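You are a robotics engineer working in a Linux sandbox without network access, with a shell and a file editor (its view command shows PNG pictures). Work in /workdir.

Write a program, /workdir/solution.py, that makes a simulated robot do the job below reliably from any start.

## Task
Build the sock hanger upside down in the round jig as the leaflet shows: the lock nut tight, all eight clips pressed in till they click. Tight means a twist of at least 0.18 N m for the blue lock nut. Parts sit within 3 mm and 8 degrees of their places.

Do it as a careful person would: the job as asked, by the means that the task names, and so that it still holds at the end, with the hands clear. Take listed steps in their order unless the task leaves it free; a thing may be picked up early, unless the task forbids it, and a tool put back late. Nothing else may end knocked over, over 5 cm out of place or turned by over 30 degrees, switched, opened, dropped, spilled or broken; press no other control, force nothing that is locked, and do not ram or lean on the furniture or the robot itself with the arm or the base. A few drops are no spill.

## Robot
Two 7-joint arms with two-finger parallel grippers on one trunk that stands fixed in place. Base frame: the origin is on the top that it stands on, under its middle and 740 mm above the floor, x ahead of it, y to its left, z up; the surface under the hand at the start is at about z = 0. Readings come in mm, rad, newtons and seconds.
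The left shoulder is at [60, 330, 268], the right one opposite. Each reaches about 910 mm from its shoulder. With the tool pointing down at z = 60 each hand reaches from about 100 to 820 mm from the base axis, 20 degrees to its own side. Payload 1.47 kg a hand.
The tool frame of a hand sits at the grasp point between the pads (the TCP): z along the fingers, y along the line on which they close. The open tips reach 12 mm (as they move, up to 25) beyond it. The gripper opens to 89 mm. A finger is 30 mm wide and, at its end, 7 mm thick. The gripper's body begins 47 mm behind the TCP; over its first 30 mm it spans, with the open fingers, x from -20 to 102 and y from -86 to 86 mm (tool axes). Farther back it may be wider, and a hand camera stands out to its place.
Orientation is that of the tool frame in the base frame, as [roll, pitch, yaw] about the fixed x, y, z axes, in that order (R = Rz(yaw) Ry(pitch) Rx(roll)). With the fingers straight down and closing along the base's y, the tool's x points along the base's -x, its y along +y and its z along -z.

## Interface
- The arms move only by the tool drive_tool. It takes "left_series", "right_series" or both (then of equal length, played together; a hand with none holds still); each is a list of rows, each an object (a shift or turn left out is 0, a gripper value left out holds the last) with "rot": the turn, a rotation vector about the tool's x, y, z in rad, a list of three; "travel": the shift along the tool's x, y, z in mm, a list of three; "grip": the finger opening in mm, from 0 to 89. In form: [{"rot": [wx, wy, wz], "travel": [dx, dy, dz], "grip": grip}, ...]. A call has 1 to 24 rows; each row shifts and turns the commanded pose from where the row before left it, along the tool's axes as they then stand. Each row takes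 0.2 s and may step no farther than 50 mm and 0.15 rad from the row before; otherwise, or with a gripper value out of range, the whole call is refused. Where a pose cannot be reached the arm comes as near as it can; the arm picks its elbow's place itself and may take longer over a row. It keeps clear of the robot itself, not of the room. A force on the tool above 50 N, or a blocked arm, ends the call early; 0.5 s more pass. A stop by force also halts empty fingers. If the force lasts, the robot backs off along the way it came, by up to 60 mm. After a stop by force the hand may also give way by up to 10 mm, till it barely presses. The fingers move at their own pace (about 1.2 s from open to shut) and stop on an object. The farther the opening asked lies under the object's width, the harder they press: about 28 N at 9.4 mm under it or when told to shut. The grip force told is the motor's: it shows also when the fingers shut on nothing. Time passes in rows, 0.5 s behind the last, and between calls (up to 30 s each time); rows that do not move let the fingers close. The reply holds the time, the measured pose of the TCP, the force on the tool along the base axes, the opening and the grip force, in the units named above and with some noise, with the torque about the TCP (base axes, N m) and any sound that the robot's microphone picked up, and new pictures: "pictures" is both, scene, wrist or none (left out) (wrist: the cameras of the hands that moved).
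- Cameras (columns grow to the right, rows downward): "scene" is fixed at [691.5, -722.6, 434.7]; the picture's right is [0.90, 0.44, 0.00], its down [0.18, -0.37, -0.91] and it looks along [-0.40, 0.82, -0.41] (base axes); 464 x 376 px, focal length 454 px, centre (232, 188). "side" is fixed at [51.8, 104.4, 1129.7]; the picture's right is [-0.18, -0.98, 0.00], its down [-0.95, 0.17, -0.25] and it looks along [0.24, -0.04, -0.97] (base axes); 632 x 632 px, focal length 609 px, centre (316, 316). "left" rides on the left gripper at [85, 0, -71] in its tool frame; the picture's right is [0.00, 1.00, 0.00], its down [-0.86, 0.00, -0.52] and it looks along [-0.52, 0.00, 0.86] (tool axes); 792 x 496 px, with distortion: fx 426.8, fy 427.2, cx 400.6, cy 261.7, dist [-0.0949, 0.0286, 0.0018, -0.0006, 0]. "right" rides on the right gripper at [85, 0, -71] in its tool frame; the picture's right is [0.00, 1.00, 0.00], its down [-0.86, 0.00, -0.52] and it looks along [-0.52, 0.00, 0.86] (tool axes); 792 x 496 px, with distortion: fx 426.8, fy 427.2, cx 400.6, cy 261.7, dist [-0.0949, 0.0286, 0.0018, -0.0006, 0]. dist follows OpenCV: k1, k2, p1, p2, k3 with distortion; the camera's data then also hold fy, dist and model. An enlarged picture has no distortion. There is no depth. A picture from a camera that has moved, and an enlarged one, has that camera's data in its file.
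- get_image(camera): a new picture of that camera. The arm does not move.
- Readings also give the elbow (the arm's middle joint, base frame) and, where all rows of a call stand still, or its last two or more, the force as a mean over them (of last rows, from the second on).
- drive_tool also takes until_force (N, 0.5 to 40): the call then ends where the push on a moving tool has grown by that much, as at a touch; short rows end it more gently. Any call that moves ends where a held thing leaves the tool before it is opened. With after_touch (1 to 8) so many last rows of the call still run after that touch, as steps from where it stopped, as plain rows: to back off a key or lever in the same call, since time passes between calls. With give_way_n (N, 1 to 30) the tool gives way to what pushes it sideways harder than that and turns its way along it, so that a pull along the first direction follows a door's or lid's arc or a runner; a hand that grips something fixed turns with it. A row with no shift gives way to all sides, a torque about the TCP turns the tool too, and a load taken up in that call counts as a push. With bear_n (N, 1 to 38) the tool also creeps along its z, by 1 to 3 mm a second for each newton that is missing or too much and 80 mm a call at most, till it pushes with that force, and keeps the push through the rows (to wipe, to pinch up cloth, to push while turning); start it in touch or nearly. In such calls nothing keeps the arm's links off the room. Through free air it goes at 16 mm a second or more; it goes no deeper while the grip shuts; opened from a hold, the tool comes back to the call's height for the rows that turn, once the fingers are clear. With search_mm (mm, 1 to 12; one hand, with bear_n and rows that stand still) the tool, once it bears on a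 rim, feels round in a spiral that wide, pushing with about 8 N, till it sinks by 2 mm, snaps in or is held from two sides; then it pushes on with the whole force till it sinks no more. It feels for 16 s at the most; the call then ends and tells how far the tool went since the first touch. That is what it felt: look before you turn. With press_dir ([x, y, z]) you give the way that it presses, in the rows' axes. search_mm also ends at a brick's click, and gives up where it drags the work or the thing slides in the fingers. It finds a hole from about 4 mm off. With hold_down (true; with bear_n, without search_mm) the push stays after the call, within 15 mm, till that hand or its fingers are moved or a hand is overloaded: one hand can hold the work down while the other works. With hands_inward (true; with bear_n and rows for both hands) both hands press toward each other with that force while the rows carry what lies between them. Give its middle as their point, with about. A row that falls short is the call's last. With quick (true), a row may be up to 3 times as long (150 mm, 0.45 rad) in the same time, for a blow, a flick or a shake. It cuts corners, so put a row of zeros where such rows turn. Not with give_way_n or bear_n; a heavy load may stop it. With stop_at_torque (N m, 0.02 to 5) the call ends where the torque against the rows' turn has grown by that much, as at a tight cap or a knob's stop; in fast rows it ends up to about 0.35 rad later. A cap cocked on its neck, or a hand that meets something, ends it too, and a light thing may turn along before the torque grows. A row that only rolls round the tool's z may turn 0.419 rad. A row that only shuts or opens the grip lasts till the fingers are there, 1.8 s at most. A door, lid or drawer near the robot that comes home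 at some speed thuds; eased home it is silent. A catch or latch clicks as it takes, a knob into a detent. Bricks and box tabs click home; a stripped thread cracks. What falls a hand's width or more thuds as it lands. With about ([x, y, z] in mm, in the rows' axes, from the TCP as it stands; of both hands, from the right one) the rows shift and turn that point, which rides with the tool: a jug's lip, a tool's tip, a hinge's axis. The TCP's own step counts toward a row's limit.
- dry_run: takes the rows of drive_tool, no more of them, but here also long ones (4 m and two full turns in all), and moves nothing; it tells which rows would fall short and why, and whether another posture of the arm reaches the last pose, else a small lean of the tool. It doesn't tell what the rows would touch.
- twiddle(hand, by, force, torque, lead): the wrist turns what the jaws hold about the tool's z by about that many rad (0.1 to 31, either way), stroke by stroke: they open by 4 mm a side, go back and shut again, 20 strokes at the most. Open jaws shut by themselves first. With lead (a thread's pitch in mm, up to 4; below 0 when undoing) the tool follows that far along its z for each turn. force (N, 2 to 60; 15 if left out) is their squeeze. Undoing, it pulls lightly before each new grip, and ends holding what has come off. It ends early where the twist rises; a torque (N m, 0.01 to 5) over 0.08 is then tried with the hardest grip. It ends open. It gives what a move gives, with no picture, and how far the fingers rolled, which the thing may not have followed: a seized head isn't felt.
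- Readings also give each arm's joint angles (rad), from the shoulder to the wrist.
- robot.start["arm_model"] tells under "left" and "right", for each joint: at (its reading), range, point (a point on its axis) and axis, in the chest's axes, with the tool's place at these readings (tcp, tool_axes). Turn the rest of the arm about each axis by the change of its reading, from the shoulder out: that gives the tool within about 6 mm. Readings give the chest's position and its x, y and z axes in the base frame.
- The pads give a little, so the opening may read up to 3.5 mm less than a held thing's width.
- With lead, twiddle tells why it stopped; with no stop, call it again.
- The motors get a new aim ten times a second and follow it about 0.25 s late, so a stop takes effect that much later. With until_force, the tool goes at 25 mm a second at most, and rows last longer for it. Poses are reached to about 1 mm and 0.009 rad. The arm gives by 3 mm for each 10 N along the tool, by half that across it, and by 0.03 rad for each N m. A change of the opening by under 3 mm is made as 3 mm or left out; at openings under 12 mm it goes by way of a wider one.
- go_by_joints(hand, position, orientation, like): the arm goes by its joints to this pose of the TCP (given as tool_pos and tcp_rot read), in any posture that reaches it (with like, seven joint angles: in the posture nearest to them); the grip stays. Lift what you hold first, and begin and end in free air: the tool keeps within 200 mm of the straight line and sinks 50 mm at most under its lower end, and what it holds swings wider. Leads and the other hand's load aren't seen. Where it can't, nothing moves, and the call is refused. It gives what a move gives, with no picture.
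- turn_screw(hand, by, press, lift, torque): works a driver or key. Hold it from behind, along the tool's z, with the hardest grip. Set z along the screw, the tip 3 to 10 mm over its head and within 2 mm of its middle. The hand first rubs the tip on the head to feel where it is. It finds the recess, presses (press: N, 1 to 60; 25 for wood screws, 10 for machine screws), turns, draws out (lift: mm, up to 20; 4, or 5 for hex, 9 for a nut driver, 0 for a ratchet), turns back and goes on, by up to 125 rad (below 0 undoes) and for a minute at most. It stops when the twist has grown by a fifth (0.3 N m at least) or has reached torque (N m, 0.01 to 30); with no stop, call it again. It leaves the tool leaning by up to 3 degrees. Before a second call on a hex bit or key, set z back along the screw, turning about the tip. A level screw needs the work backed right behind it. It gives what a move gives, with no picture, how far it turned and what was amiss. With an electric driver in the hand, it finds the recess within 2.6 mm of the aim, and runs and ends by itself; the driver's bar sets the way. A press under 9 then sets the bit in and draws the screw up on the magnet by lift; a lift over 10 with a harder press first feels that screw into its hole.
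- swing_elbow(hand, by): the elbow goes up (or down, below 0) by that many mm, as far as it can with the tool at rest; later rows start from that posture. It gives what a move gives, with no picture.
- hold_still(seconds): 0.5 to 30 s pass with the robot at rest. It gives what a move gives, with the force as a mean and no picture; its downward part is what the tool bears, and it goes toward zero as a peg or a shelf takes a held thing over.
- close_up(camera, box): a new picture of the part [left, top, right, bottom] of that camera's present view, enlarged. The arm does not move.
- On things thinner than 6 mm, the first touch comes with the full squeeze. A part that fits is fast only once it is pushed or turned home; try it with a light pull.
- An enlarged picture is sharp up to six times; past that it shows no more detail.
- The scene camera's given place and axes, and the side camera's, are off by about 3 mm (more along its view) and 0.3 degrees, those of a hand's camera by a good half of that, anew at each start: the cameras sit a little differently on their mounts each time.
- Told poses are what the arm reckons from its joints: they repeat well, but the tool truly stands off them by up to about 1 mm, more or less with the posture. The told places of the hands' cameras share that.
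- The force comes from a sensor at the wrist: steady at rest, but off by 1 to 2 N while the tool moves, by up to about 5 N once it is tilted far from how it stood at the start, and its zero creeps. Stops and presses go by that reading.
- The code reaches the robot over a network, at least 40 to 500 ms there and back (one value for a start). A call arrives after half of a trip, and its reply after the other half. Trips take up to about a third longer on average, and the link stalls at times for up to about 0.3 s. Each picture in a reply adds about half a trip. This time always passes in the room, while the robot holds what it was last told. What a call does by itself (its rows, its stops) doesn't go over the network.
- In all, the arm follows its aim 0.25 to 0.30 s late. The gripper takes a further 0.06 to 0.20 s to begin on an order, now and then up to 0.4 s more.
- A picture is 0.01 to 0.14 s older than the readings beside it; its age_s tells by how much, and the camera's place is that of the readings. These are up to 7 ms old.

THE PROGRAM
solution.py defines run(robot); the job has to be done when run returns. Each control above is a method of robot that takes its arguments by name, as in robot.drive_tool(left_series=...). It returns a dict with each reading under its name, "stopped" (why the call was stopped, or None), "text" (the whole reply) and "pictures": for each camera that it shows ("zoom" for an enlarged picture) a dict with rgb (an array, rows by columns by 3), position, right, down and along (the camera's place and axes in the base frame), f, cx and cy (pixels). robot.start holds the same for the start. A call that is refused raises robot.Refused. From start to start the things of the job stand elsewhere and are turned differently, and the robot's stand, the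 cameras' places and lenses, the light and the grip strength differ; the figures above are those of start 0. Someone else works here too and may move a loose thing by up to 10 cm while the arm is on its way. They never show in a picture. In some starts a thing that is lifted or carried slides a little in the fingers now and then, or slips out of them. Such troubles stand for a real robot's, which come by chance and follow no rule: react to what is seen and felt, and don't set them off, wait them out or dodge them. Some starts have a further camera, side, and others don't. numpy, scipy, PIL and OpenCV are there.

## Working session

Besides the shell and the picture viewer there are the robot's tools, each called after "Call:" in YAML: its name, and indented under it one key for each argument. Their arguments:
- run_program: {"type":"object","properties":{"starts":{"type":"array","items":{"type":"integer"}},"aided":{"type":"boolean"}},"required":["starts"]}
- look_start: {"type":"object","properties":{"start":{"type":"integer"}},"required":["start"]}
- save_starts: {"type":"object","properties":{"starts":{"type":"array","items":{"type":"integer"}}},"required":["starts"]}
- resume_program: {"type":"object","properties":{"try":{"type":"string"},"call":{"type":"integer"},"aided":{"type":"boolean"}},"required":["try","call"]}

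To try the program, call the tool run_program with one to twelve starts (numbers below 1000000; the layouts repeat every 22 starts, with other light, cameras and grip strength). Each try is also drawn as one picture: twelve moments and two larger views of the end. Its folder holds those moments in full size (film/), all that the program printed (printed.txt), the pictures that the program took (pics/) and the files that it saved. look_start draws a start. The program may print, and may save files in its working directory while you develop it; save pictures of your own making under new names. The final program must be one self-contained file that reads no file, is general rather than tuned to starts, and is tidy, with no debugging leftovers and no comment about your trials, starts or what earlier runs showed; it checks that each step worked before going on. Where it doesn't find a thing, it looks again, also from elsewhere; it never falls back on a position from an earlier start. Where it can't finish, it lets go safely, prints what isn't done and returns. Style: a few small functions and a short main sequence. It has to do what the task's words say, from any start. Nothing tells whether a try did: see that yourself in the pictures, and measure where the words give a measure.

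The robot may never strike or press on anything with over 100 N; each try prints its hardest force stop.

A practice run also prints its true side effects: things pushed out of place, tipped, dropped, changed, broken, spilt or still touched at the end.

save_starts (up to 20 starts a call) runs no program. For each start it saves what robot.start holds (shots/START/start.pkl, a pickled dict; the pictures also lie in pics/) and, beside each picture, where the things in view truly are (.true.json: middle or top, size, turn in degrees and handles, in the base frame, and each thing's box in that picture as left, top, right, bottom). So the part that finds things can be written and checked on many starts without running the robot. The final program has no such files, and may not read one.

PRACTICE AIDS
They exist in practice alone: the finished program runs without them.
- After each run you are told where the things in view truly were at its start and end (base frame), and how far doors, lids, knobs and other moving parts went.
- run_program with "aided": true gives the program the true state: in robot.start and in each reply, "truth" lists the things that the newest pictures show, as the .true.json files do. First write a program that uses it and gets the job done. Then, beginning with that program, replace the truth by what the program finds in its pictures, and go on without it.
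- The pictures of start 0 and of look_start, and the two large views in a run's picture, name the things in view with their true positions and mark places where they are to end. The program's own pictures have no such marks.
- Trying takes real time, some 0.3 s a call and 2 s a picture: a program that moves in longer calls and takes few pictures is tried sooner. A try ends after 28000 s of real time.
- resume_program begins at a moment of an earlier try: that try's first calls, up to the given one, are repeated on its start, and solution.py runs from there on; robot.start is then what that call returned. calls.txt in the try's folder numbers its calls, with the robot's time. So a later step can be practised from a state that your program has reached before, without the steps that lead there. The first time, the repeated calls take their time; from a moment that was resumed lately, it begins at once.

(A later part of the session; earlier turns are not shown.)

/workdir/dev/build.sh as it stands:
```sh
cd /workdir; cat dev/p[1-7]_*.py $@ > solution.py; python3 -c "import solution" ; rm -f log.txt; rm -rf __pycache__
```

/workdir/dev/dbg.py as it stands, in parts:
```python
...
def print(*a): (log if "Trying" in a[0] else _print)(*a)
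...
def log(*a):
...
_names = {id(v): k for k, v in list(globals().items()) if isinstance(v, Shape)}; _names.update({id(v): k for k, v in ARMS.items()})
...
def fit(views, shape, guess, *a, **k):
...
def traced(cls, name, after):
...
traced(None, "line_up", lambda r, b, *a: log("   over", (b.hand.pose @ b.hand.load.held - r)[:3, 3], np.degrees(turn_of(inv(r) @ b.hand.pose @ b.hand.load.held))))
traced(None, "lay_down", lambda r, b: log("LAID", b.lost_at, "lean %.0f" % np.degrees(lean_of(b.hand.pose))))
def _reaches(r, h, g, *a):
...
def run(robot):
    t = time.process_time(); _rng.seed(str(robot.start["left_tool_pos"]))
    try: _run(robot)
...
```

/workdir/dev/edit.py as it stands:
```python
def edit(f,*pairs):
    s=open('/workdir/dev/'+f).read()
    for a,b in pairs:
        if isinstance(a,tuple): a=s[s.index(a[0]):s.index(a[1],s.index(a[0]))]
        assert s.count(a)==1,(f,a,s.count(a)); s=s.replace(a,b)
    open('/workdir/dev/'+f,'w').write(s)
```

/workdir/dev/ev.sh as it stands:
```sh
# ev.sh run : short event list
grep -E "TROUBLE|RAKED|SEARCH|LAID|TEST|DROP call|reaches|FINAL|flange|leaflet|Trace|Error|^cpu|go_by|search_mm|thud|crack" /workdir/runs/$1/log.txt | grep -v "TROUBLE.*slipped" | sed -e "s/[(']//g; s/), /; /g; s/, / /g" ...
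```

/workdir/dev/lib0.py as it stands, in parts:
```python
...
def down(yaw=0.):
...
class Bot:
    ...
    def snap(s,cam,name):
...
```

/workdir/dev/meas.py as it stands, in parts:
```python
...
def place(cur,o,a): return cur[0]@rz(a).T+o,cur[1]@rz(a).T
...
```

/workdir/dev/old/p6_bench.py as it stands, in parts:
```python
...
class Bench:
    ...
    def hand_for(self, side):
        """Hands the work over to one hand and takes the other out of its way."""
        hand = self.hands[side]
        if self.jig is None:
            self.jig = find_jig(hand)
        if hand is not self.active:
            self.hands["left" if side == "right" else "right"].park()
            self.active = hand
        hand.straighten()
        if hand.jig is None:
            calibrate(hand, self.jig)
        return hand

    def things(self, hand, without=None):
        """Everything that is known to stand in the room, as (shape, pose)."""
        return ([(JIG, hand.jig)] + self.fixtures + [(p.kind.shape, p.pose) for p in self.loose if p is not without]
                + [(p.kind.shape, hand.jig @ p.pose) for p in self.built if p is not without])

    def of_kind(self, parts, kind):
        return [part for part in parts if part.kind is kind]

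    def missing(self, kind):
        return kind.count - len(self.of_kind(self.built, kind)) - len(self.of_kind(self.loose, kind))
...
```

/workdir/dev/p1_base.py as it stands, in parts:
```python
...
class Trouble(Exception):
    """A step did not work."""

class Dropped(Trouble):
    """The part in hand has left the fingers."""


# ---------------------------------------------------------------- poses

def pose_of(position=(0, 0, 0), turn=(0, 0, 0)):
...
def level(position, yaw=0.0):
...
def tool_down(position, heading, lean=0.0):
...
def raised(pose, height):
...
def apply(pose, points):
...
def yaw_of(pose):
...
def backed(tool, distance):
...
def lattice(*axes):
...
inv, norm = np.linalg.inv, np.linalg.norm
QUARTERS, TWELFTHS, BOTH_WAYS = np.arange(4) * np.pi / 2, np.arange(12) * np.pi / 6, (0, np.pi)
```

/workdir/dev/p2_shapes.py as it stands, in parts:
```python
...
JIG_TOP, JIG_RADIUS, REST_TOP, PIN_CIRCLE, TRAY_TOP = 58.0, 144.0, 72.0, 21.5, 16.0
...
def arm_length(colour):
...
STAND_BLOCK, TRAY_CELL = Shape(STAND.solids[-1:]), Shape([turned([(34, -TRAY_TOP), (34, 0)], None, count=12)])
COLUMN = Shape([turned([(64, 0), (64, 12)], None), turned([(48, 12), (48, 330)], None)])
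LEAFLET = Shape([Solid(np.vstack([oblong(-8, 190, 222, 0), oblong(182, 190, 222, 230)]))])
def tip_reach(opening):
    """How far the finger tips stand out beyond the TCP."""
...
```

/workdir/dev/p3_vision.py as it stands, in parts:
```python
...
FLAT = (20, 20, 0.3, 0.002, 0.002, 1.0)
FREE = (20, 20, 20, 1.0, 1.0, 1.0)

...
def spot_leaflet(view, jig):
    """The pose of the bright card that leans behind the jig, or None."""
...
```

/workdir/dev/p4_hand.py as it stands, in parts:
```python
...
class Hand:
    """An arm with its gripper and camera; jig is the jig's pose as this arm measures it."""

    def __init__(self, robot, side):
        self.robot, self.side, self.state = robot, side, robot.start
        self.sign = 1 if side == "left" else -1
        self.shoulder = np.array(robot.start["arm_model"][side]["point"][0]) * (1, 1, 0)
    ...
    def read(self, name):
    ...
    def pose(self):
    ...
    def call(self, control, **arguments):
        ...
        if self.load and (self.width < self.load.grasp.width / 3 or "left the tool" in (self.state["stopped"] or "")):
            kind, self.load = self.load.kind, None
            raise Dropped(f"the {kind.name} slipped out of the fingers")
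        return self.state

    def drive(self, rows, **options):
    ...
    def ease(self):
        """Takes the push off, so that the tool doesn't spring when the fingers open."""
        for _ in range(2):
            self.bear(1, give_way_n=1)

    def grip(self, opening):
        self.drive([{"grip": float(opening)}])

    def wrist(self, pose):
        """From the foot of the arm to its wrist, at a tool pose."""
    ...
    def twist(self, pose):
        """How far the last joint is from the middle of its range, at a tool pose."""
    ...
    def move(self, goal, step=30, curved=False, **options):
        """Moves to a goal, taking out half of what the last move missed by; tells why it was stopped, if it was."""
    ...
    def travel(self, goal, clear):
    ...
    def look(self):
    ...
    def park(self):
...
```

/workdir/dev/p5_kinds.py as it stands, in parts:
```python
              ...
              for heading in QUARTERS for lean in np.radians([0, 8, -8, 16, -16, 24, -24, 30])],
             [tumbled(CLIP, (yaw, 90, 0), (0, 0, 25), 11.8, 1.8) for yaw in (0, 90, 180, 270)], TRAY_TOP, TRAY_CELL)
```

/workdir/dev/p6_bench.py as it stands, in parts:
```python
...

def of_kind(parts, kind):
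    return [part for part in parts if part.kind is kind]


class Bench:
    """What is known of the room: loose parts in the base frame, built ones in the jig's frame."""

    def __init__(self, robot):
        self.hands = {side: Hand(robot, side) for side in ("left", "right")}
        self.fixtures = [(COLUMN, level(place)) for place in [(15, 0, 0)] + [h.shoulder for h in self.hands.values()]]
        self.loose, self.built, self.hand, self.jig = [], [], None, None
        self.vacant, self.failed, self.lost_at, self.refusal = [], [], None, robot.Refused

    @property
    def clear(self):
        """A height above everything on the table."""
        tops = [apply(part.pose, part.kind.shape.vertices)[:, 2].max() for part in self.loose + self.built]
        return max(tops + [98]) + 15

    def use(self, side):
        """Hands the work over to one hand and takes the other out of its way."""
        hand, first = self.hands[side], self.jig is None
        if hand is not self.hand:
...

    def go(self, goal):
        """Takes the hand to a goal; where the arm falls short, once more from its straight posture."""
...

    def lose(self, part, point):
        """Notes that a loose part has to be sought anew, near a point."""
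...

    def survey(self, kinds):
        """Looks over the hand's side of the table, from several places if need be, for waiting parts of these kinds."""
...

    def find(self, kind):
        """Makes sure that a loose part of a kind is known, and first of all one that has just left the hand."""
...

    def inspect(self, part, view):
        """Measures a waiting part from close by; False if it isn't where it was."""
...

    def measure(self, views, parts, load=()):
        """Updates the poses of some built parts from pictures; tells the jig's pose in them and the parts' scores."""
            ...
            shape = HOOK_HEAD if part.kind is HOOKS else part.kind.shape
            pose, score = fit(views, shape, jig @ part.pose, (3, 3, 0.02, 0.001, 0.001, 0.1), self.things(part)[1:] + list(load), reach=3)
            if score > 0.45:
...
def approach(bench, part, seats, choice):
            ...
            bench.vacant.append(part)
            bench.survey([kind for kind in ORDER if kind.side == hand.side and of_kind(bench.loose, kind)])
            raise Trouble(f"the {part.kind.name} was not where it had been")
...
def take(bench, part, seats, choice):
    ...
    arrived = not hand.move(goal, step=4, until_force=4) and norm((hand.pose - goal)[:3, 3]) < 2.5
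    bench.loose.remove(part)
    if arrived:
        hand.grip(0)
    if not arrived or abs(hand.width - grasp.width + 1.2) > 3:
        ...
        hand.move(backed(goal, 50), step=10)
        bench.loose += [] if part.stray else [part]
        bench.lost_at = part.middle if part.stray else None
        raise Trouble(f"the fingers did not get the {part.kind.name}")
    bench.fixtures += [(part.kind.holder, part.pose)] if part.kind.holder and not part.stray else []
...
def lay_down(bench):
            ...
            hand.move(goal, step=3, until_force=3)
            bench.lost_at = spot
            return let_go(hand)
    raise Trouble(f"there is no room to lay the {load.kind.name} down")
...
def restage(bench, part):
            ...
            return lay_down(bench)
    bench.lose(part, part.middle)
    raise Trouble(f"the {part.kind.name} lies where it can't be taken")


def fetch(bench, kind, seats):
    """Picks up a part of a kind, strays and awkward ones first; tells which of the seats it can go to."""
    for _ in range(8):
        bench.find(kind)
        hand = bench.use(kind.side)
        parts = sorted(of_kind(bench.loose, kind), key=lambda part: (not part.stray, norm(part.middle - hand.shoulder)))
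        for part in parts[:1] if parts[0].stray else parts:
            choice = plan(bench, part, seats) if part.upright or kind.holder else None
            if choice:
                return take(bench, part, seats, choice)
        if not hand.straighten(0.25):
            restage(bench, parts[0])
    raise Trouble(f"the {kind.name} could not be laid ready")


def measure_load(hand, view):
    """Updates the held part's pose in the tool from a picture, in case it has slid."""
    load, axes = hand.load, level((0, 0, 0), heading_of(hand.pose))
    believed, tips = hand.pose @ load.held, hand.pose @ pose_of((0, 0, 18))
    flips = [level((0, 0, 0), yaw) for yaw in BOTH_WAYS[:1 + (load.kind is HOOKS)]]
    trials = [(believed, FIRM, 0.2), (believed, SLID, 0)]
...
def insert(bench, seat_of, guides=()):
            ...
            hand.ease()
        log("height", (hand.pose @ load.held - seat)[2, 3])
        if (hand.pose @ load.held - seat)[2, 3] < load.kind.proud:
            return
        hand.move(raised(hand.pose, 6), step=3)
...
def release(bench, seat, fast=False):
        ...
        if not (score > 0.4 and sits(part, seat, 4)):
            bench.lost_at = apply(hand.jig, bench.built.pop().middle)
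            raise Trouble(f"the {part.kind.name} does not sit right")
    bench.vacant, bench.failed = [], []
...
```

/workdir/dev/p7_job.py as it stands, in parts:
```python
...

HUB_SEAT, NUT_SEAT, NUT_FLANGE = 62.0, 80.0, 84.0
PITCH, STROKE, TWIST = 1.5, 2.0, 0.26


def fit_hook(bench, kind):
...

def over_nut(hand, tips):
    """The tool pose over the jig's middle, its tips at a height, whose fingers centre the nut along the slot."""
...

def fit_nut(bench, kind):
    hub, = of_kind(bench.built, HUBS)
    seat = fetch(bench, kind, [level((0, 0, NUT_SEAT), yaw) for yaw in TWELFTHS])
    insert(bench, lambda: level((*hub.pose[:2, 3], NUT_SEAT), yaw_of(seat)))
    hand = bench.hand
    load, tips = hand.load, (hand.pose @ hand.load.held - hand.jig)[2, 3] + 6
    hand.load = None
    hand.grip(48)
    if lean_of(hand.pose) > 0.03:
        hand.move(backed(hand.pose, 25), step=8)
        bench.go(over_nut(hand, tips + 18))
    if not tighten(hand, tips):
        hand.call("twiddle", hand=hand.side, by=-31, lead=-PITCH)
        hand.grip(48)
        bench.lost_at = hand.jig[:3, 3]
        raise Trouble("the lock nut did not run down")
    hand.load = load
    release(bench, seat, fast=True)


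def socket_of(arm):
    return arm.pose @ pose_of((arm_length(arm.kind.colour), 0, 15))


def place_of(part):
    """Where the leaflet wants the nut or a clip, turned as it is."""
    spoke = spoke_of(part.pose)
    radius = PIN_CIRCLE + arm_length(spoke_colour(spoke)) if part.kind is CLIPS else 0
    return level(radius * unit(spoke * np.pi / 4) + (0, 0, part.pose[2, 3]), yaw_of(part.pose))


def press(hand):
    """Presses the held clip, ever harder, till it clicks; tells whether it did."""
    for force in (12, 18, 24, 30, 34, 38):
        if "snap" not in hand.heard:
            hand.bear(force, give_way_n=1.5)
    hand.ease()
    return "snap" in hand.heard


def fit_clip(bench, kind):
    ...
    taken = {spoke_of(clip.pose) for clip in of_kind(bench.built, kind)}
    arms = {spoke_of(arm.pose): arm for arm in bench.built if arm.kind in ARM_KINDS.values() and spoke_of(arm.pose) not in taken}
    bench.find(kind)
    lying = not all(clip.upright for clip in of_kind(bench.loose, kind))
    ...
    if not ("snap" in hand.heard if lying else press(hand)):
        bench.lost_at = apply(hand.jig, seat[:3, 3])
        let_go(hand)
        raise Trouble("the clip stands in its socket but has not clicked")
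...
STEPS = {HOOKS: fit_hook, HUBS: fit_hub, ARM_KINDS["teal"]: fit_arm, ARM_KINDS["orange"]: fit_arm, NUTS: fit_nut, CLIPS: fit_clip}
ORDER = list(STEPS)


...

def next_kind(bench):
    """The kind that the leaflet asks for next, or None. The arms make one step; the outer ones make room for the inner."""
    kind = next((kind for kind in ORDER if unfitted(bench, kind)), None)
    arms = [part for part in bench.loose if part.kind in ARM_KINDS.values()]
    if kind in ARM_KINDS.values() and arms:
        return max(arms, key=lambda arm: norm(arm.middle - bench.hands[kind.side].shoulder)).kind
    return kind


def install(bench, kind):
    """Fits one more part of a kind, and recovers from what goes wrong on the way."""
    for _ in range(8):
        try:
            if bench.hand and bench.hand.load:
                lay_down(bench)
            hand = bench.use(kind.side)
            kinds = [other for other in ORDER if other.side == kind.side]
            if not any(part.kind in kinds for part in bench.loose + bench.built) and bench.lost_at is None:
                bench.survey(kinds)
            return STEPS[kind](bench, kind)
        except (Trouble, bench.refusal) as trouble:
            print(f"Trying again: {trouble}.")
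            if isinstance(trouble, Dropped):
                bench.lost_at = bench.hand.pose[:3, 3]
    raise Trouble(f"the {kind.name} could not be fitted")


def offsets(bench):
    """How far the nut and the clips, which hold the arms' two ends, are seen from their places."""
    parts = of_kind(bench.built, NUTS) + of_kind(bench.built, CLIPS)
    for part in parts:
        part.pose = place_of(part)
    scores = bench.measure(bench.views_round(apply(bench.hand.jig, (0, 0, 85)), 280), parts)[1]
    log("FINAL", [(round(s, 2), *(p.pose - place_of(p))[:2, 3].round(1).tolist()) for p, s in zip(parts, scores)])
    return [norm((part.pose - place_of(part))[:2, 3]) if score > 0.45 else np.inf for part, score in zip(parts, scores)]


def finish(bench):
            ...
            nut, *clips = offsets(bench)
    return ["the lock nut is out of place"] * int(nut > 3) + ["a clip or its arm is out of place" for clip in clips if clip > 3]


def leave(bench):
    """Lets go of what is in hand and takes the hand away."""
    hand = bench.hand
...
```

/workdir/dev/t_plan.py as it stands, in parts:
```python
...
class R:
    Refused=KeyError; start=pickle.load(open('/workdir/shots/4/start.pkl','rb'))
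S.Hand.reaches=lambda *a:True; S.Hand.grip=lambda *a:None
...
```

```bash
cd /workdir; grep -n "calib\|leaflet\|BUILT\|survey" runs/026_start4/log.txt | cut -c1-330 | head -40; grep -n "lock nut" runs/026_start4/log.txt | cut -c1-200; cat dev/show.py
```

```text
7:calib right [365.49 -49.90 0.09 | 0.00 0.00 90.03] [-0.47  0.12  0.48] [ 0.5   0.58 -3.19]
9:leaflet [579.35 59.03 0.01 | 0.00 0.00 -3.00] 0.86
11:survey [('hook', 461.0, -225.0, 95), ('clip', 277.0, -305.0, 73), ('clip', 291.0, -261.0, 72), ('clip', 201.0, -376.0, 75), ('clip', 243.0, -245.0, 75), ('clip', 263.0, -348.0, 73), ('clip', 230.0, -289.0, 73), ('clip', 248.0, -392.0, 75), ('clip', 215.0, -333.0, 74), ('hub', 492.0, -349.0, -14)]
29:BUILT hook [0.88 -0.21 58.00 | 0.00 0.00 0.11]
46:BUILT hub [-0.40 -0.06 62.00 | -0.00 -0.01 -0.10]
52:calib left [365.39 -50.12 0.19 | 0.00 0.00 90.04] [0.99 0.93 1.28] [2.26 0.13 3.16]
54:survey [('orange arm', 281.0, 367.0, -113), ('lock nut', 500.0, 164.0, 2), ('orange arm', 160.0, 335.0, -110), ('orange arm', 341.0, 308.0, -88), ('teal arm', 135.0, 176.0, -120), ('teal arm', 335.0, 142.0, -105), ('teal arm', 415.0, 203.0, -65), ('orange arm', 497.0, 254.0, -104), ('teal arm', 267.0, 111.0, -99)]
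72:BUILT teal arm [20.54 -0.14 71.99 | -0.00 -0.01 0.36]
89:BUILT orange arm [-15.63 14.30 72.00 | 0.00 0.00 134.53]
107:BUILT orange arm [15.15 14.32 72.00 | 0.00 -0.01 45.31]
125:BUILT orange arm [14.68 -16.30 72.00 | -0.00 -0.01 -44.04]
143:BUILT orange arm [-16.20 -15.77 72.00 | 0.01 0.00 -135.03]
161:BUILT teal arm [0.17 20.89 71.99 | 0.01 -0.01 90.45]
179:BUILT teal arm [-22.06 -0.78 72.01 | -0.02 0.00 179.66]
211:BUILT teal arm [0.33 -22.08 72.01 | 0.01 0.01 -90.13]
290:BUILT lock nut [-0.29 -0.27 80.00 | 0.00 0.01 -178.37]
320:BUILT clip [127.24 0.43 87.01 | 0.00 -0.00 0.55]
54:survey [('orange arm', 281.0, 367.0, -113), ('lock nut', 500.0, 164.0, 2), ('orange arm', 160.0, 335.0, -110), ('orange arm', 341.0, 308.0, -88), ('teal arm', 135.0, 176.0, -120), ('teal arm', 335.
212:plan lock nut [500. 164.  11.] 12 lean 0 -> 0 cpu 3.23
290:BUILT lock nut [-0.29 -0.27 80.00 | 0.00 0.01 -178.37]
# show.py run cols scale names...   (overlay of logged fits)
import sys,pickle,cv2,numpy as np,os
run,cols,sc=sys.argv[1],int(sys.argv[2]),float(sys.argv[3]); ims=[]
for n in sys.argv[4:]:
    r=run
    if ':' in n: r,n=n.split(':')
    f=f'/workdir/runs/{r}/v{int(n):03d}'; im=cv2.imdecode(pickle.load(open(f+'.pkl','rb'))['rgb'],1); im=cv2.resize(im,None,fx=sc,fy=sc,interpolation=3 if sc<1 else 2)
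    if os.path.exists(f+'.fit') and not os.environ.get('RAW'):
        fh=open(f+'.fit','rb'); fits=[]
        while True:
            try: fits.append(pickle.load(fh))
            except EOFError: break
        best={}
        for x in fits:
            k=(x[0],tuple((x[1][:2,3]/25).round()))
            if k not in best or (x[3]<.4).mean()>(best[k][3]<.4).mean(): best[k]=x
        for x in best.values():
            for u,e in zip(x[2],x[3]): cv2.circle(im,tuple(np.int32(((u+.5)*sc-.5)*16)),14,(0,255,0) if e<.4 else (0,0,255),-1,16,4)
    cv2.putText(im,f'{r[-7:]} {n}',(4,14),0,.5,(255,255,255),1); ims.append(im)
while len(ims)%cols: ims.append(ims[0]*0)
cv2.imwrite('/tmp/a.png',np.vstack([np.hstack(ims[r:r+cols]) for r in range(0,len(ims),cols)]))
```

```bash
cd /workdir; cp -r dev /tmp/dev_backup_1450; cat > /tmp/ed1.py <<'EOF'
exec(open('/workdir/dev/edit.py').read())
edit('p5_kinds.py',
 ('''for yaw in (0, 90, 180, 270)], TRAY_TOP, TRAY_CELL)''','''for yaw in (0, 90, 180, 270)], TRAY_TOP, TRAY_CELL)
KINDS = (HOOKS, HUBS, *ARM_KINDS.values(), NUTS, CLIPS)'''))
edit('p4_hand.py',
 ('''            kind, self.load = self.load.kind, None
            raise Dropped(f"the {kind.name} slipped out of the fingers")
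''','''            kind, self.load = self.load.kind, None
            self.lost.append((kind, self.pose[:3, 3]))
            raise Trouble(f"the {kind.name} slipped out of the fingers")
'''),
 ('''    """An arm with its gripper and camera; jig is the jig's pose as this arm measures it."""

    def __init__(self, robot, side):
        self.robot, self.side, self.state = robot, side, robot.start
''','''    """An arm with its gripper and camera; jig is the jig's pose as this arm measures it. What it drops goes into lost."""

    def __init__(self, robot, side, lost):
        self.robot, self.side, self.lost, self.state = robot, side, lost, robot.start
'''))
edit('p1_base.py', ('''

class Dropped(Trouble):
    """The part in hand has left the fingers."""
''',''))
edit('p6_bench.py',
 ('''def of_kind(parts, kind):
    return [part for part in parts if part.kind is kind]
''','''def of_kind(parts, *kinds):
    return [part for part in parts if part.kind in kinds]
'''),
 (('''    """What is known of the room: loose''','''    @property
    def clear'''),'''    """What is known of the room: loose parts in the base frame, built ones in the jig's frame.

    lost lists (kind, point) for the parts that have to be sought anew. Since the last part was fitted, those in
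    vacant have turned out not to be there, and the tool poses in failed have not worked.
    """

    def __init__(self, robot):
        self.loose, self.built, self.lost, self.vacant, self.failed = [], [], [], [], []
        self.hands = {side: Hand(robot, side, self.lost) for side in ("left", "right")}
        self.fixtures = [(COLUMN, level(place)) for place in [(15, 0, 0)] + [h.shoulder for h in self.hands.values()]]
        self.hand, self.jig, self.locked = None, None, False

'''),
 (('''        hand, first = self.hands[side], self.jig is None''','''    def go(self, goal)'''),'''        hand = self.hands[side]
        if hand is not self.hand:
            self.hands["left" if side == "right" else "right"].park()
            self.hand = hand
        hand.straighten(1.1)
        if hand.jig is None:
            self.orient(hand)
        return hand

    def orient(self, hand):
        """A hand's first look round: at the jig, at the leaflet behind it and at the parts that it is to fit."""
        calibrate(hand, find_jig(hand) if self.jig is None else self.jig, self.clear)
        if self.jig is None:
            self.jig = hand.jig
            hand.travel(hand.viewpoint(self.jig[:3, 3] + (230, 0, 60), 430, -2.9 * hand.sign), self.clear)
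            leaflet = spot_leaflet(hand.look(), self.jig)
            self.fixtures += [] if leaflet is None else [(LEAFLET, leaflet)]
        self.survey([kind for kind in KINDS if kind.side == hand.side])

'''),
 (('''    def lose(self, part, point)''','''    def survey('''),''),
 (('''    def find(self, kind):''','''    def inspect('''),'''    def scour(self, kind, centre, radius):
        """Searches place after place within a radius of a centre, the nearest first; tells whether it found a part."""
        places = [centre, self.jig[:3, 3], *lattice((150, 340, 530), range(-570, 571, 190), [0]).reshape(-1, 3)]
        for distance, point in sorted(((norm((point - centre)[:2]), point) for point in places), key=lambda place: place[0]):
            if distance < radius:
                self.use(kind.side if point[1] * self.hands[kind.side].sign > -200 else "left" if point[1] > 0 else "right")
                if self.search(kind, point):
                    return True
        return False

    def recover(self):
        """Seeks the lost parts round where they last were."""
        while self.lost:
            self.scour(*self.lost.pop(), 260)

    def find(self, kind):
        """Makes sure that a loose part of a kind is known."""
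        if not of_kind(self.loose, kind):
            self.survey([kind])
        if not of_kind(self.loose, kind) and not self.scour(kind, self.hands[kind.side].shoulder + (300, 0, 0), np.inf):
            raise Trouble(f"no {kind.name} was found")

'''),
 ('''    def measure(self, views, parts, load=()):''','''    def measure(self, views, parts, load=(), slack=SEATED):'''),
 ('''jig @ part.pose, (3, 3, 0.02, 0.001, 0.001, 0.1), self''','''jig @ part.pose, slack, self'''),
 ('''[kind for kind in ORDER if kind.side == hand.side and''','''[kind for kind in KINDS if kind.side == hand.side and'''),
 ('''        bench.loose += [] if part.stray else [part]
        bench.lost_at = part.middle if part.stray else None
''','''        if part.stray:
            bench.lost.append((part.kind, part.middle))
        else:
            bench.loose.append(part)
'''),
 ('''            bench.lost_at = spot
''','''            bench.lost.append((load.kind, spot))
'''),
 ('''    bench.lose(part, part.middle)
''','''    bench.loose.remove(part)
    bench.lost.append((part.kind, part.middle))
'''),
 (('''def fetch(bench''','''def measure_load'''),'''def fetch(bench, kind, seats):
    """Picks up a part of a kind and tells which of the seats it can go to.

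    Strays come first, from the top, and then those that stand awkwardly near the arm's foot.
    """
    bench.find(kind)
    hand, parts = bench.use(kind.side), of_kind(bench.loose, kind)
    strays = sorted((part for part in parts if part.stray), key=lambda part: -part.middle[2])
    parts = strays[:1] or sorted(parts, key=lambda part: norm(part.middle - hand.shoulder))
    in_the_way = any(other.stray and other.middle[2] > JIG_TOP for other in bench.loose if other not in parts)
    for part in parts:
        choice = not in_the_way and (part.upright or kind.holder) and plan(bench, part, seats)
        if choice:
            return take(bench, part, seats, choice)
    if not hand.straighten(0.25):
        restage(bench, parts[0])
    raise Trouble(f"the {kind.name} could not go straight to a seat")


'''),
 ('''        log("height", (hand.pose @ load.held - seat)[2, 3])
        if (hand.pose @ load.held - seat)[2, 3] < load.kind.proud:
''','''        log("height", (hand.pose @ load.held - seat)[2, 3])
        if -3.5 < (hand.pose @ load.held - seat)[2, 3] < load.kind.proud:
'''),
 ('''            bench.lost_at = apply(hand.jig, bench.built.pop().middle)
''','''            bench.unseat(part)
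'''),
 ('''    def survey(self, kinds):''','''    def unseat(self, part):
        """Notes that a part that was built in has to be sought anew."""
        self.built.remove(part)
        self.lost.append((part.kind, apply(self.jig, part.middle)))

    def survey(self, kinds):'''))
edit('p3_vision.py', ('''FREE = (20''','''SEATED = (3, 3, 0.02, 0.001, 0.001, 0.1)
FREE = (20'''))
edit('p7_job.py',
 ('''HUB_SEAT, NUT_SEAT, NUT_FLANGE = 62.0, 80.0, 84.0
PITCH, STROKE, TWIST = 1.5, 2.0, 0.26
''','''HUB_SEAT, NUT_SEAT, THREAD_TOP, FLANGE = 62.0, 80.0, 89.0, 4.0
PITCH, STROKE, TWIST = 1.5, 2.0, 0.26
LEAD = PITCH * STROKE / (2 * np.pi)
'''),
 (('''def over_nut(''','''def socket_of('''),'''def fit_nut(bench, kind):
    """Sets the nut on the top of the thread."""
    hub, = of_kind(bench.built, HUBS)
    seat = fetch(bench, kind, [level((0, 0, NUT_SEAT), yaw) for yaw in TWELFTHS])
    insert(bench, lambda: level((*hub.pose[:2, 3], NUT_SEAT), yaw_of(seat)))
    release(bench, level((*hub.pose[:2, 3], THREAD_TOP), yaw_of(seat)), fast=True)


def check_arms(bench, nut):
    """Looks whether an arm has jumped off its pin or out of its fork as the thread caught."""
    (hub,), arms = of_kind(bench.built, HUBS), of_kind(bench.built, *ARM_KINDS.values())
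    views = bench.views_round(apply(bench.hand.jig, (0, 0, NUT_SEAT)))
    if len(views) < 2:
        raise Trouble("the arms could not be looked over")
    bench.measure(views, [nut])
    hub.pose[:2, 3] = nut.pose[:2, 3]
    for arm in arms:
        arm.pose = seat = arm_seat(spoke_of(arm.pose), hub.pose)
        score, = bench.measure(views, [arm], slack=FREE)[1]
        ends = [(0, 0, 4), (arm_length(arm.kind.colour), 0, 4)]
        stray, arm.pose = norm(apply(arm.pose, ends) - apply(seat, ends), axis=1).max(), seat
        log("ARM", spoke_of(seat), score, stray)
        if score < 0.55 or stray > 3:
            bench.unseat(arm)


def over_nut(hand, height):
    """The tool pose, its tips at a height over the nut's seat, whose fingers centre the nut along the slot."""
    poses = [hand.jig @ tool_down((0, 0, NUT_SEAT + height + tip_reach(29)), heading) for heading in (np.pi / 2, -np.pi / 2)]
    return min(poses, key=lambda pose: abs(hand.twist(pose)))


def grip_nut(bench, nut, roll=0.0):
    """Takes hold of the nut on its thread, with the wrist rolled by an angle."""
    hand = bench.hand
    goal = over_nut(hand, max(nut.pose[2, 3] - NUT_SEAT, 0) + FLANGE + 2) @ pose_of(turn=(0, 0, roll))
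    if norm((hand.pose - goal)[:3, 3]) > 10:
        hand.grip(48)
        bench.go(raised(goal, 20))
    hand.move(goal, step=4, until_force=8)
    hand.grip(0)


def tighten(bench, nut):
    """Runs the nut down, centring it at each stroke, till it takes the twist; tells whether it is tight and down."""
    hand = bench.hand
    while nut.pose[2, 3] > NUT_SEAT - 5:
        grip_nut(bench, nut)
        nut.pose[2, 3] -= LEAD
        if "rose to the torque" in hand.call("twiddle", hand=hand.side, by=STROKE, lead=PITCH, torque=TWIST)["text"]:
            hand.move(raised(over_nut(hand, 0), (hand.pose - over_nut(hand, 0))[2, 3]), step=3)
            hand.move(over_nut(hand, FLANGE - 5), step=1, until_force=3)
            gap = (hand.pose - over_nut(hand, FLANGE))[2, 3] + tip_reach(29) - tip_reach(hand.width)
            log("flange", gap, nut.pose[2, 3])
            hand.move(raised(hand.pose, 3), step=3)
            return gap < 1.6
    return False


def take_off(bench, nut):
    """Rolls the nut back past the top of its thread and lifts it off."""
    hand, roll = bench.hand, 0.6 * STROKE
    while nut.pose[2, 3] < THREAD_TOP + LEAD / 2:
        hand.grip(48)
        grip_nut(bench, nut, roll)
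        hand.move(raised(hand.pose, LEAD) @ pose_of(turn=(0, 0, -2 * roll)))
        nut.pose[2, 3] += LEAD
    bench.built.remove(nut)
    hand.load = Load(NUTS, NUTS.grasps[0], inv(NUTS.grasps[0].tool))
    hand.move(raised(hand.pose, 20), step=2)


def lock(bench, nut):
    """Tightens the nut if all arms are in their seats. If they aren't, or it doesn't run down, it comes off again."""
    hand = bench.use(NUTS.side)
    check_arms(bench, nut)
    if next_kind(bench) is not CLIPS or not tighten(bench, nut):
        take_off(bench, nut)
        raise Trouble("the lock nut had to come off again")
    bench.locked, nut.pose[2, 3] = True, NUT_SEAT
    hand.grip(48)
    hand.move(backed(hand.pose, 45), step=10)


'''),
 ('''    arms = {spoke_of(arm.pose): arm for arm in bench.built if arm.kind in ARM_KINDS.values() and spoke_of(arm.pose) not in taken}
''','''    arms = {spoke_of(arm.pose): arm for arm in of_kind(bench.built, *ARM_KINDS.values()) if spoke_of(arm.pose) not in taken}
'''),
 ('''        bench.lost_at = apply(hand.jig, seat[:3, 3])
''','''        bench.lost.append((kind, apply(hand.jig, seat[:3, 3])))
'''),
 ('''ORDER = list(STEPS)
''',''),
 (('''def next_kind(''','''def offsets('''),'''def next_kind(bench):
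    """The kind that the leaflet asks for next, or None.

    The arms make one step. Strays come first, from the top; then the outer ones, which make room for the inner.
    """
    kind, arms = next((kind for kind in KINDS if unfitted(bench, kind)), None), of_kind(bench.loose, *ARM_KINDS.values())
    if kind in ARM_KINDS.values() and arms:
        return max(arms, key=lambda arm: (arm.stray * arm.middle[2], norm(arm.middle - bench.hands[kind.side].shoulder))).kind
    return kind


def advance(bench):
    """Puts right what the last step left, and takes the next one."""
    if bench.hand and bench.hand.load:
        lay_down(bench)
    if of_kind(bench.built, NUTS) and not bench.locked:
        return lock(bench, *of_kind(bench.built, NUTS))
    bench.recover()
    bench.use(next_kind(bench).side)
    kind = next_kind(bench)
    STEPS[kind](bench, kind)


def build(bench, refusal):
    """Takes step after step till all is fitted, and tries again where one doesn't work."""
    for _ in range(SETBACKS):
        try:
            while next_kind(bench):
                advance(bench)
            return
        except (Trouble, refusal) as trouble:
            print(f"Trying again: {trouble}.")
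    raise Trouble("too many steps did not work")


'''),
 ('''PITCH, STROKE, TWIST = 1.5, 2.0, 0.26
''','''PITCH, STROKE, TWIST = 1.5, 2.0, 0.26
SETBACKS = 30
'''),
 (('''    for _ in range(2):
        if 1.3 < nut''','''    return ["the lock'''),'''    for _ in range(2):
        if 1.1 < nut < np.inf:
            grip_nut(bench, *of_kind(bench.built, NUTS))
            hand.grip(48)
            hand.move(backed(hand.pose, 45), step=10)
            nut, *clips = offsets(bench)
'''),
 (('''def leave(''','''    leave(bench)
'''),'''def leave(bench, refusal):
    """Lets go of what is in hand and takes the hands away."""
    for hand in sorted(bench.hands.values(), key=lambda hand: hand is not bench.hand):
        try:
            if hand.load:
                lay_down(bench)
        except (Trouble, refusal):
            hand.load = None
            hand.grip(89)
        try:
            hand.park()
        except (Trouble, refusal) as trouble:
            print(f"The {hand.side} hand could not be parked: {trouble}.")


def run(robot):
    bench = Bench(robot)
    try:
        build(bench, robot.Refused)
        faults = finish(bench)
    except (Trouble, robot.Refused) as trouble:
        faults = [str(trouble)] + [f"{unfitted(bench, kind)} x {kind.name} not fitted" for kind in KINDS if unfitted(bench, kind)]
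        faults += [] if bench.locked else ["the lock nut is not tight"]
'''),
 ('''    leave(bench)
''','''    leave(bench, robot.Refused)
'''))
EOF
python3 /tmp/ed1.py; grep -n "lost_at\|ORDER\|Dropped\|refusal" dev/p*.py; sh dev/build.sh dev/dbg.py; sed -n 212,232p runs/026_start4/log.txt | cut -c1-260
```

```text
dev/p3_vision.py:118:                            borderMode=cv2.BORDER_REPLICATE) for k in (-1, 0, 1)) / 3
dev/p3_vision.py:249:    wood = cv2.filter2D(sampled(view, view.mask("wood"), grid) - 0.5, -1, disc, borderType=cv2.BORDER_CONSTANT)
dev/p7_job.py:202:def build(bench, refusal):
dev/p7_job.py:209:        except (Trouble, refusal) as trouble:
dev/p7_job.py:237:def leave(bench, refusal):
dev/p7_job.py:243:        except (Trouble, refusal):
dev/p7_job.py:248:        except (Trouble, refusal) as trouble:
plan lock nut [500. 164.  11.] 12 lean 0 -> 0 cpu 3.23
look v049 left 529.5 [500.  162.9  80.4] hd 2 J [ 0.6  0.2 -0.2  2.2  0.1  0.7  0.4]
   fit inspect NUT 0.69 n154 d [-0.09 0.36 0.13 | 0.01 0.02 1.05]
   fit inspect NUT 0.69 n155 d [0.10 -0.35 0.13 | -0.01 -0.02 1.38]
  . l 534.2 drive 7 {'until_force': 4} [500.2 164.7  30.8] F [ 0.2  0.2 -0.3] T [-0.01  0.03  0.  ] w 45.1 J3 -0.2 
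  . l 535.7 drive 1 {} [500.2 164.8  30.6] F [ 0.1  0.1 -0.3] T [-0.02  0.01  0.  ] w 28.4 J3 -0.2 
look v050 left 543.9 [365.7 -51.1 140.1] hd -90 J [ 0.7  0.2  0.2  2.1 -0.   0.9 -0.6]
   fit measure_load NUT 0.39 n116 d [1.37 -0.05 -0.01 | -0.00 0.01 -0.36]
   fit measure_load NUT 0.66 n116 d [0.19 -0.12 -1.61 | -0.00 1.04 0.04]
   fit measure_load NUT 0.66 n116 d [0.07 -0.10 4.22 | -0.00 1.03 0.01]
   fit measure_load NUT 0.66 n116 d [-1.89 -0.11 0.48 | -0.00 10.55 0.02]
   fit measure_load NUT 0.66 n116 d [2.20 -0.11 0.54 | -0.01 -8.48 0.00]
   fit measure JIG 1.00 n192 d [-0.05 0.08 -0.01 | 0.00 0.00 -0.05]
   over [-0.5  -0.08 19.1 ] [-0.32 -0.04 -0.14]
  . l 549.1 drive 10 {'until_force': 4} [365.7 -49.6 121.3] F [-0.1  0.1  0. ] T [-0.04  0.07  0.01] w 28.9 J3 0.2 stopped in row 7 (left hand): TOUCH
height 8.7
  . l 553.5 drive 11 {'until_force': 8} [365.5 -49.3 120.2] F [ 0.3  0.5 -0.2] T [-0.07  0.03  0.  ] w 47.5 J3 0.0 
  . l 555.0 drive 1 {} [365.4 -49.3 120.2] F [0.3 0.8 0.1] T [-0.07  0.05  0.  ] w 28.9 J3 0.0 
  . l 562.9 twidd 0 {'by': 2.0, 'lead': 1.5, 'torque': 0.26} [365.2 -49.6 119.9] F [ 0.2  0.4 -0.3] T [-0.05  0.03  0.  ] w 44.0 J3 0.4 fingers rolled: 2.007 strokes: 2
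  . l 566.5 drive 14 {'until_force': 8} [364.9 -50.  120.1] F [ 0.5  0.3 -0.4] T [-0.04  0.08  0.  ] w 44.0 J3 0.2 
  . l 568.0 drive 1 {} [365.  -50.1 120.1] F [ 0.2  0.4 -0.1] T [-0.06  0.02  0.  ] w 28.9 J3 0.2 
```

```bash
cd /workdir; cat > /tmp/ed2.py <<'EOF'
exec(open('/workdir/dev/edit.py').read())
edit('dbg.py',
 ('''traced(None, "lay_down", lambda r, b: log("LAID", b.lost_at, "lean %.0f" % np.degrees(lean_of(b.hand.pose))))''',
  '''traced(None, "lay_down", lambda r, b: log("LAID", b.lost[-1][1], "lean %.0f" % np.degrees(lean_of(b.hand.pose))))
_shapes = {k: v for k, v in list(globals().items()) if isinstance(v, Shape)}; _shapes.update(ARMS)
def _snap(b):
    P = lambda ps: [(KINDS.index(p.kind), p.pose.tolist(), p.stray) for p in ps]; L = lambda x: None if x is None else np.asarray(x).tolist()
    ld = b.hand and b.hand.load
    return dict(hands={s: [L(x) for x in (h.gains, h.camera_error, h.mount, h.shoulder, h.jig)] for s, h in b.hands.items()},
        fixtures=[(_names[id(s)], L(p)) for s, p in b.fixtures], loose=P(b.loose), built=P(b.built), lost=[(KINDS.index(k), L(p)) for k, p in b.lost],
        hand=b.hand and b.hand.side, jig=L(b.jig), locked=b.locked,
        load=ld and (KINDS.index(ld.kind), L(ld.grasp.tool), float(ld.grasp.width), float(ld.grasp.opening), L(ld.held)))
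_advance = advance
def advance(b):
    open("snap%04d.txt" % _n[1], "w").write(repr(_snap(b))); log("ADVANCE", _n[1], len(b.built))
    return _advance(b)
_binit = Bench.__init__
def binit(b, robot):
    if not SNAP: return _binit(b, robot)
    A = lambda x: None if x is None else np.array(x, float); P = lambda ps: [Part(KINDS[k], A(p), s) for k, p, s in ps]
    b.vacant, b.failed, b.hands, b.loose, b.built, b.lost = [], [], {}, P(SNAP["loose"]), P(SNAP["built"]), [(KINDS[k], A(p)) for k, p in SNAP["lost"]]
    st = robot.start if "left_tool_pos" in robot.start else robot.hold_still(seconds=0.5)
    for s, v in SNAP["hands"].items():
        h = b.hands[s] = Hand.__new__(Hand); h.robot, h.side, h.lost, h.state, h.sign = robot, s, b.lost, st, 1 if s == "left" else -1
        h.gains, h.camera_error, h.mount, h.shoulder, h.jig = map(A, v); h.berth = tool_down((330, 450 * h.sign, 280), 0); h.aim, h.load, h.heard = h.pose, None, ""
    b.fixtures = [(_shapes[n], A(p)) for n, p in SNAP["fixtures"]]; b.hand, b.jig, b.locked = b.hands.get(SNAP["hand"]), A(SNAP["jig"]), SNAP["locked"]
    if SNAP["load"]:
        k, t, w, o, held = SNAP["load"]; b.hand.load = Load(KINDS[k], Grasp(A(t), w, o, 0), A(held))
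    _n[1] = CALL; PRELUDE(b)
Bench.__init__ = binit
SNAP, CALL = None, 0
def PRELUDE(b): pass'''),
 ('''_rng.seed(str(robot.start["left_tool_pos"]))''','''_rng.seed(str(robot.start.get("left_tool_pos")))'''))
edit('ev.sh',('"TROUBLE|RAKED|','"TROUBLE|'))
EOF
python3 /tmp/ed2.py
cat > dev/res.sh <<'EOF'
# res.sh run call [extra.py] : build for a resume from a snapshot
cd /workdir; (echo -n "CALL = $2; SNAP = "; cat runs/$1/snap$(printf %04d $2).txt; echo) > /tmp/snap.py; sh dev/build.sh dev/dbg.py /tmp/snap.py $3
EOF
sh dev/build.sh dev/dbg.py
cat > /tmp/mk.py <<'EOF'
import sys,pickle,re; sys.path.insert(0,'/workdir'); import os; os.chdir('/tmp')
from solution import *
import solution as S
class R: start=pickle.load(open('/workdir/shots/4/start.pkl','rb')); Refused=Exception
b=Bench(R); L=open('/workdir/runs/026_start4/log.txt').read()
for s,v in (('left',49),('right',8)):
    p=pickle.load(open('/workdir/runs/026_start4/v%03d.pkl'%v,'rb')); b.hands[s].camera_error=p['error']; b.hands[s].jig=p['jig']
b.jig=b.hands['right'].jig; b.hand=b.hands['left']
K={k.name:k for k in KINDS}
for n,a in re.findall(r'BUILT ([a-z ]+) \[(.*)\]',L)[:10]:
    a=[float(x) for x in a.replace('|','').split()]; b.built.append(Part(K[n],level(a[:3],np.radians(a[5]))))
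for n,x,y,w in eval(re.findall(r'survey (.*)',L)[0]):
    if n=='clip': b.loose.append(Part(CLIPS,level((x,y,16),np.radians(w))))
b.fixtures+=[(LEAFLET,level((579.35,59.03,0),np.radians(-3))),(STAND_BLOCK,level((461,-225,58),np.radians(95)))]
b.hand.load=Load(NUTS,NUTS.grasps[0],raised(inv(NUTS.grasps[0].tool),1.6))
open('/workdir/runs/026_start4/snap0327.txt','w').write(repr(S._snap(b)))
EOF
python3 /tmp/mk.py
cat > /tmp/pre.py <<'EOF'
def PRELUDE(b):
    h = b.hand; h.move(raised(h.pose, -25), step=2.5, until_force=4)
    release(b, level((0, 0, THREAD_TOP)), fast=True)
_ad2 = advance
def advance(b):
    if b.locked: raise SystemError("stop")
    _ad2(b)
EOF
sh dev/res.sh 026_start4 327 /tmp/pre.py
```

```text
(no output)
```

Call:
resume_program:
  try: "026_start4"
  call: 327

```text
start 4: the program ran to its end; ended at 842 s after 83 calls; force stops 0; side effects: none; picture: runs/040_start4/film.png
truly, at the start (base frame, mm): white hanger hook middle [460.0, -225.0, 50.0], turned -85.0 degrees; grey pinned hub middle [492.0, -349.0, 9.0], turned -104.0 degrees; long teal arm middle [137.0, 177.0, 8.0], turned -120.0 degrees; short orange arm middle [161.0, 335.0, 8.0], turned -110.0 degrees; long teal arm middle [268.0, 112.0, 8.0], turned -99.0 degrees; short orange arm middle [282.0, 368.0, 8.0], turned -113.0 degrees; long teal arm middle [335.0, 143.0, 8.0], turned -105.0 degrees; short orange arm middle [341.0, 308.0, 8.0], turned -88.0 degrees; long teal arm middle [415.0, 204.0, 8.0], turned -65.0 degrees; short orange arm middle [497.0, 255.0, 8.0], turned -104.0 degrees; yellow swivel clip middle [244.0, -245.0, 31.0], turned -108.0 degrees; yellow swivel clip middle [229.0, -289.0, 31.0], turned -108.0 degrees; yellow swivel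 clip middle [215.0, -332.0, 31.0], turned -108.0 degrees; yellow swivel clip middle [201.0, -376.0, 31.0], turned -108.0 degrees; yellow swivel clip middle [291.0, -261.0, 31.0], turned -108.0 degrees; yellow swivel clip middle [277.0, -304.0, 31.0], turned -108.0 degrees
truly, at the end (base frame, mm): grey pinned hub middle [365.0, -50.0, 71.0], turned -3.0 degrees; long teal arm middle [440.0, -50.0, 80.0], turned 1.0 degrees; short orange arm middle [324.0, -90.0, 80.0], turned -133.0 degrees; long teal arm middle [365.0, 25.0, 80.0], turned 91.0 degrees; short orange arm middle [325.0, -10.0, 80.0], turned 136.0 degrees; long teal arm middle [290.0, -50.0, 80.0], turned -179.0 degrees; short orange arm middle [406.0, -9.0, 80.0], turned 47.0 degrees; long teal arm middle [365.0, -125.0, 80.0], turned -89.0 degrees; short orange arm middle [406.0, -90.0, 80.0], turned -44.0 degrees; yellow swivel clip middle [244.0, -245.0, 31.0], turned -108.0 degrees; yellow swivel clip middle [229.0, -289.0, 31.0], turned -108.0 degrees; yellow swivel clip middle [215.0, -332.0, 31.0], turned -108.0 degrees; yellow swivel clip middle [201.0, -376.0, 31.0], turned -108.0 degrees; yellow swivel clip middle [291.0, -261.0, 31.0], turned -108.0 degrees; yellow swivel clip middle [277.0, -304.0, 31.0], turned -108.0 degrees; yellow swivel clip middle [263.0, -348.0, 31.0], turned -108.0 degrees
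EXC ^^^^^^^^^^^^^^^^^^^^^
  File "solution.py", line 1491, in build
    advance(bench)
    ~~~~~~~^^^^^^^
  File "solution.py", line 1663, in advance
    if b.locked: raise SystemError("stop")
                 ^^^^^^^^^^^^^^^^^^^^^^^^^
SystemError: stop
```

```bash
cd /workdir; grep -v "fit measure JIG\|twidd\|drive 1 {}\|until_force': 8" runs/040_start4/log.txt | cut -c1-200 | head -70
```

```text
  . l 549.2 drive 11 {'until_force': 4} [366.1 -49.7 121.4] F [0.4 0.1 0.2] T [-0.02  0.07  0.  ] w 28.9 J3 0.2 stopped in row 7 (left hand): TOUCH
look v001 left 555.0 [365.6 -48.1 166.2] hd -90 J [ 0.7  0.1  0.2  2.1 -0.   0.9 -0.7]
   fit measure NUT 0.74 n154 d [-0.47 -0.49 0.00 | -0.00 -0.00 -0.19]
BUILT lock nut [-0.47 -0.49 89.00 | -0.00 -0.00 -0.19]
ADVANCE 332 11
look v002 left 561.0 [316.  -56.3 231.8] hd -171 J [ 0.7 -0.   0.3  2.1  0.   1.1 -2. ]
look v003 left 565.0 [363.6 -99.9 231.7] hd -91 J [ 0.8  0.2  0.2  1.8 -0.   1.2 -0.6]
look v004 left 569.0 [414.1 -60.4 231.6] hd -11 J [ 0.8  0.2  0.1  1.8 -0.   1.2  0.6]
look v005 left 573.1 [383.7  -3.4 231.6] hd 69 J [ 0.8 -0.   0.   2.1  0.   1.1  2. ]
   fit measure NUT 0.66 n154 d [0.18 -0.00 -0.01 | 0.00 -0.00 3.18]
   fit measure teal 0.69 n174 d [0.40 0.31 -1.60 | -0.19 -0.57 0.05]
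ARM 0 0.69 1.67
   fit measure orange 0.62 n173 d [0.06 0.08 -0.23 | -0.73 0.10 0.04]
ARM 3 0.62 0.39
   fit measure orange 0.64 n170 d [0.13 0.23 -0.12 | -0.47 0.29 -0.37]
ARM 1 0.64 0.52
   fit measure orange 0.69 n123 d [0.50 -0.07 -0.24 | -0.09 0.21 -0.00]
ARM 7 0.69 0.72
   fit measure orange 0.67 n136 d [0.78 -0.06 -0.62 | 0.15 -0.20 -0.31]
ARM 5 0.67 0.99
   fit measure teal 0.66 n209 d [0.30 -0.37 -1.24 | -3.21 -0.46 0.12]
ARM 2 0.66 1.28
   fit measure teal 0.67 n184 d [0.44 0.87 -1.42 | 1.87 -0.65 -0.19]
ARM 4 0.67 1.65
   fit measure teal 0.67 n133 d [0.21 1.08 -1.00 | 3.17 -0.27 -0.27]
ARM 6 0.67 1.33
  . l 838.2 drive 7 {'until_force': 3} [365.4 -50.5 107.4] F [0.1 0.6 0.4] T [-0.07  0.    0.  ] w 43.5 J3 0.3 stopped in row 7 (left hand): TOUCH
flange -0.33 79.92
Traceback (most recent call last):
  File "solution.py", line 1653, in run
    try: _run(robot)
         ~~~~^^^^^^^
  File "solution.py", line 1539, in run
    build(bench, robot.Refused)
    ~~~~~^^^^^^^^^^^^^^^^^^^^^^
  File "solution.py", line 1491, in build
    advance(bench)
    ~~~~~~~^^^^^^^
  File "solution.py", line 1663, in advance
    if b.locked: raise SystemError("stop")
                 ^^^^^^^^^^^^^^^^^^^^^^^^^
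SystemError: stop

cpu 3.45
```

```bash
cd /workdir; python3 dev/show.py 040_start4 1 2 2; python3 -c "
import cv2; a=cv2.imread('/tmp/a.png'); cv2.imwrite('/tmp/a.png',a[100:900,300:1300])"
```

```text
(no output)
```

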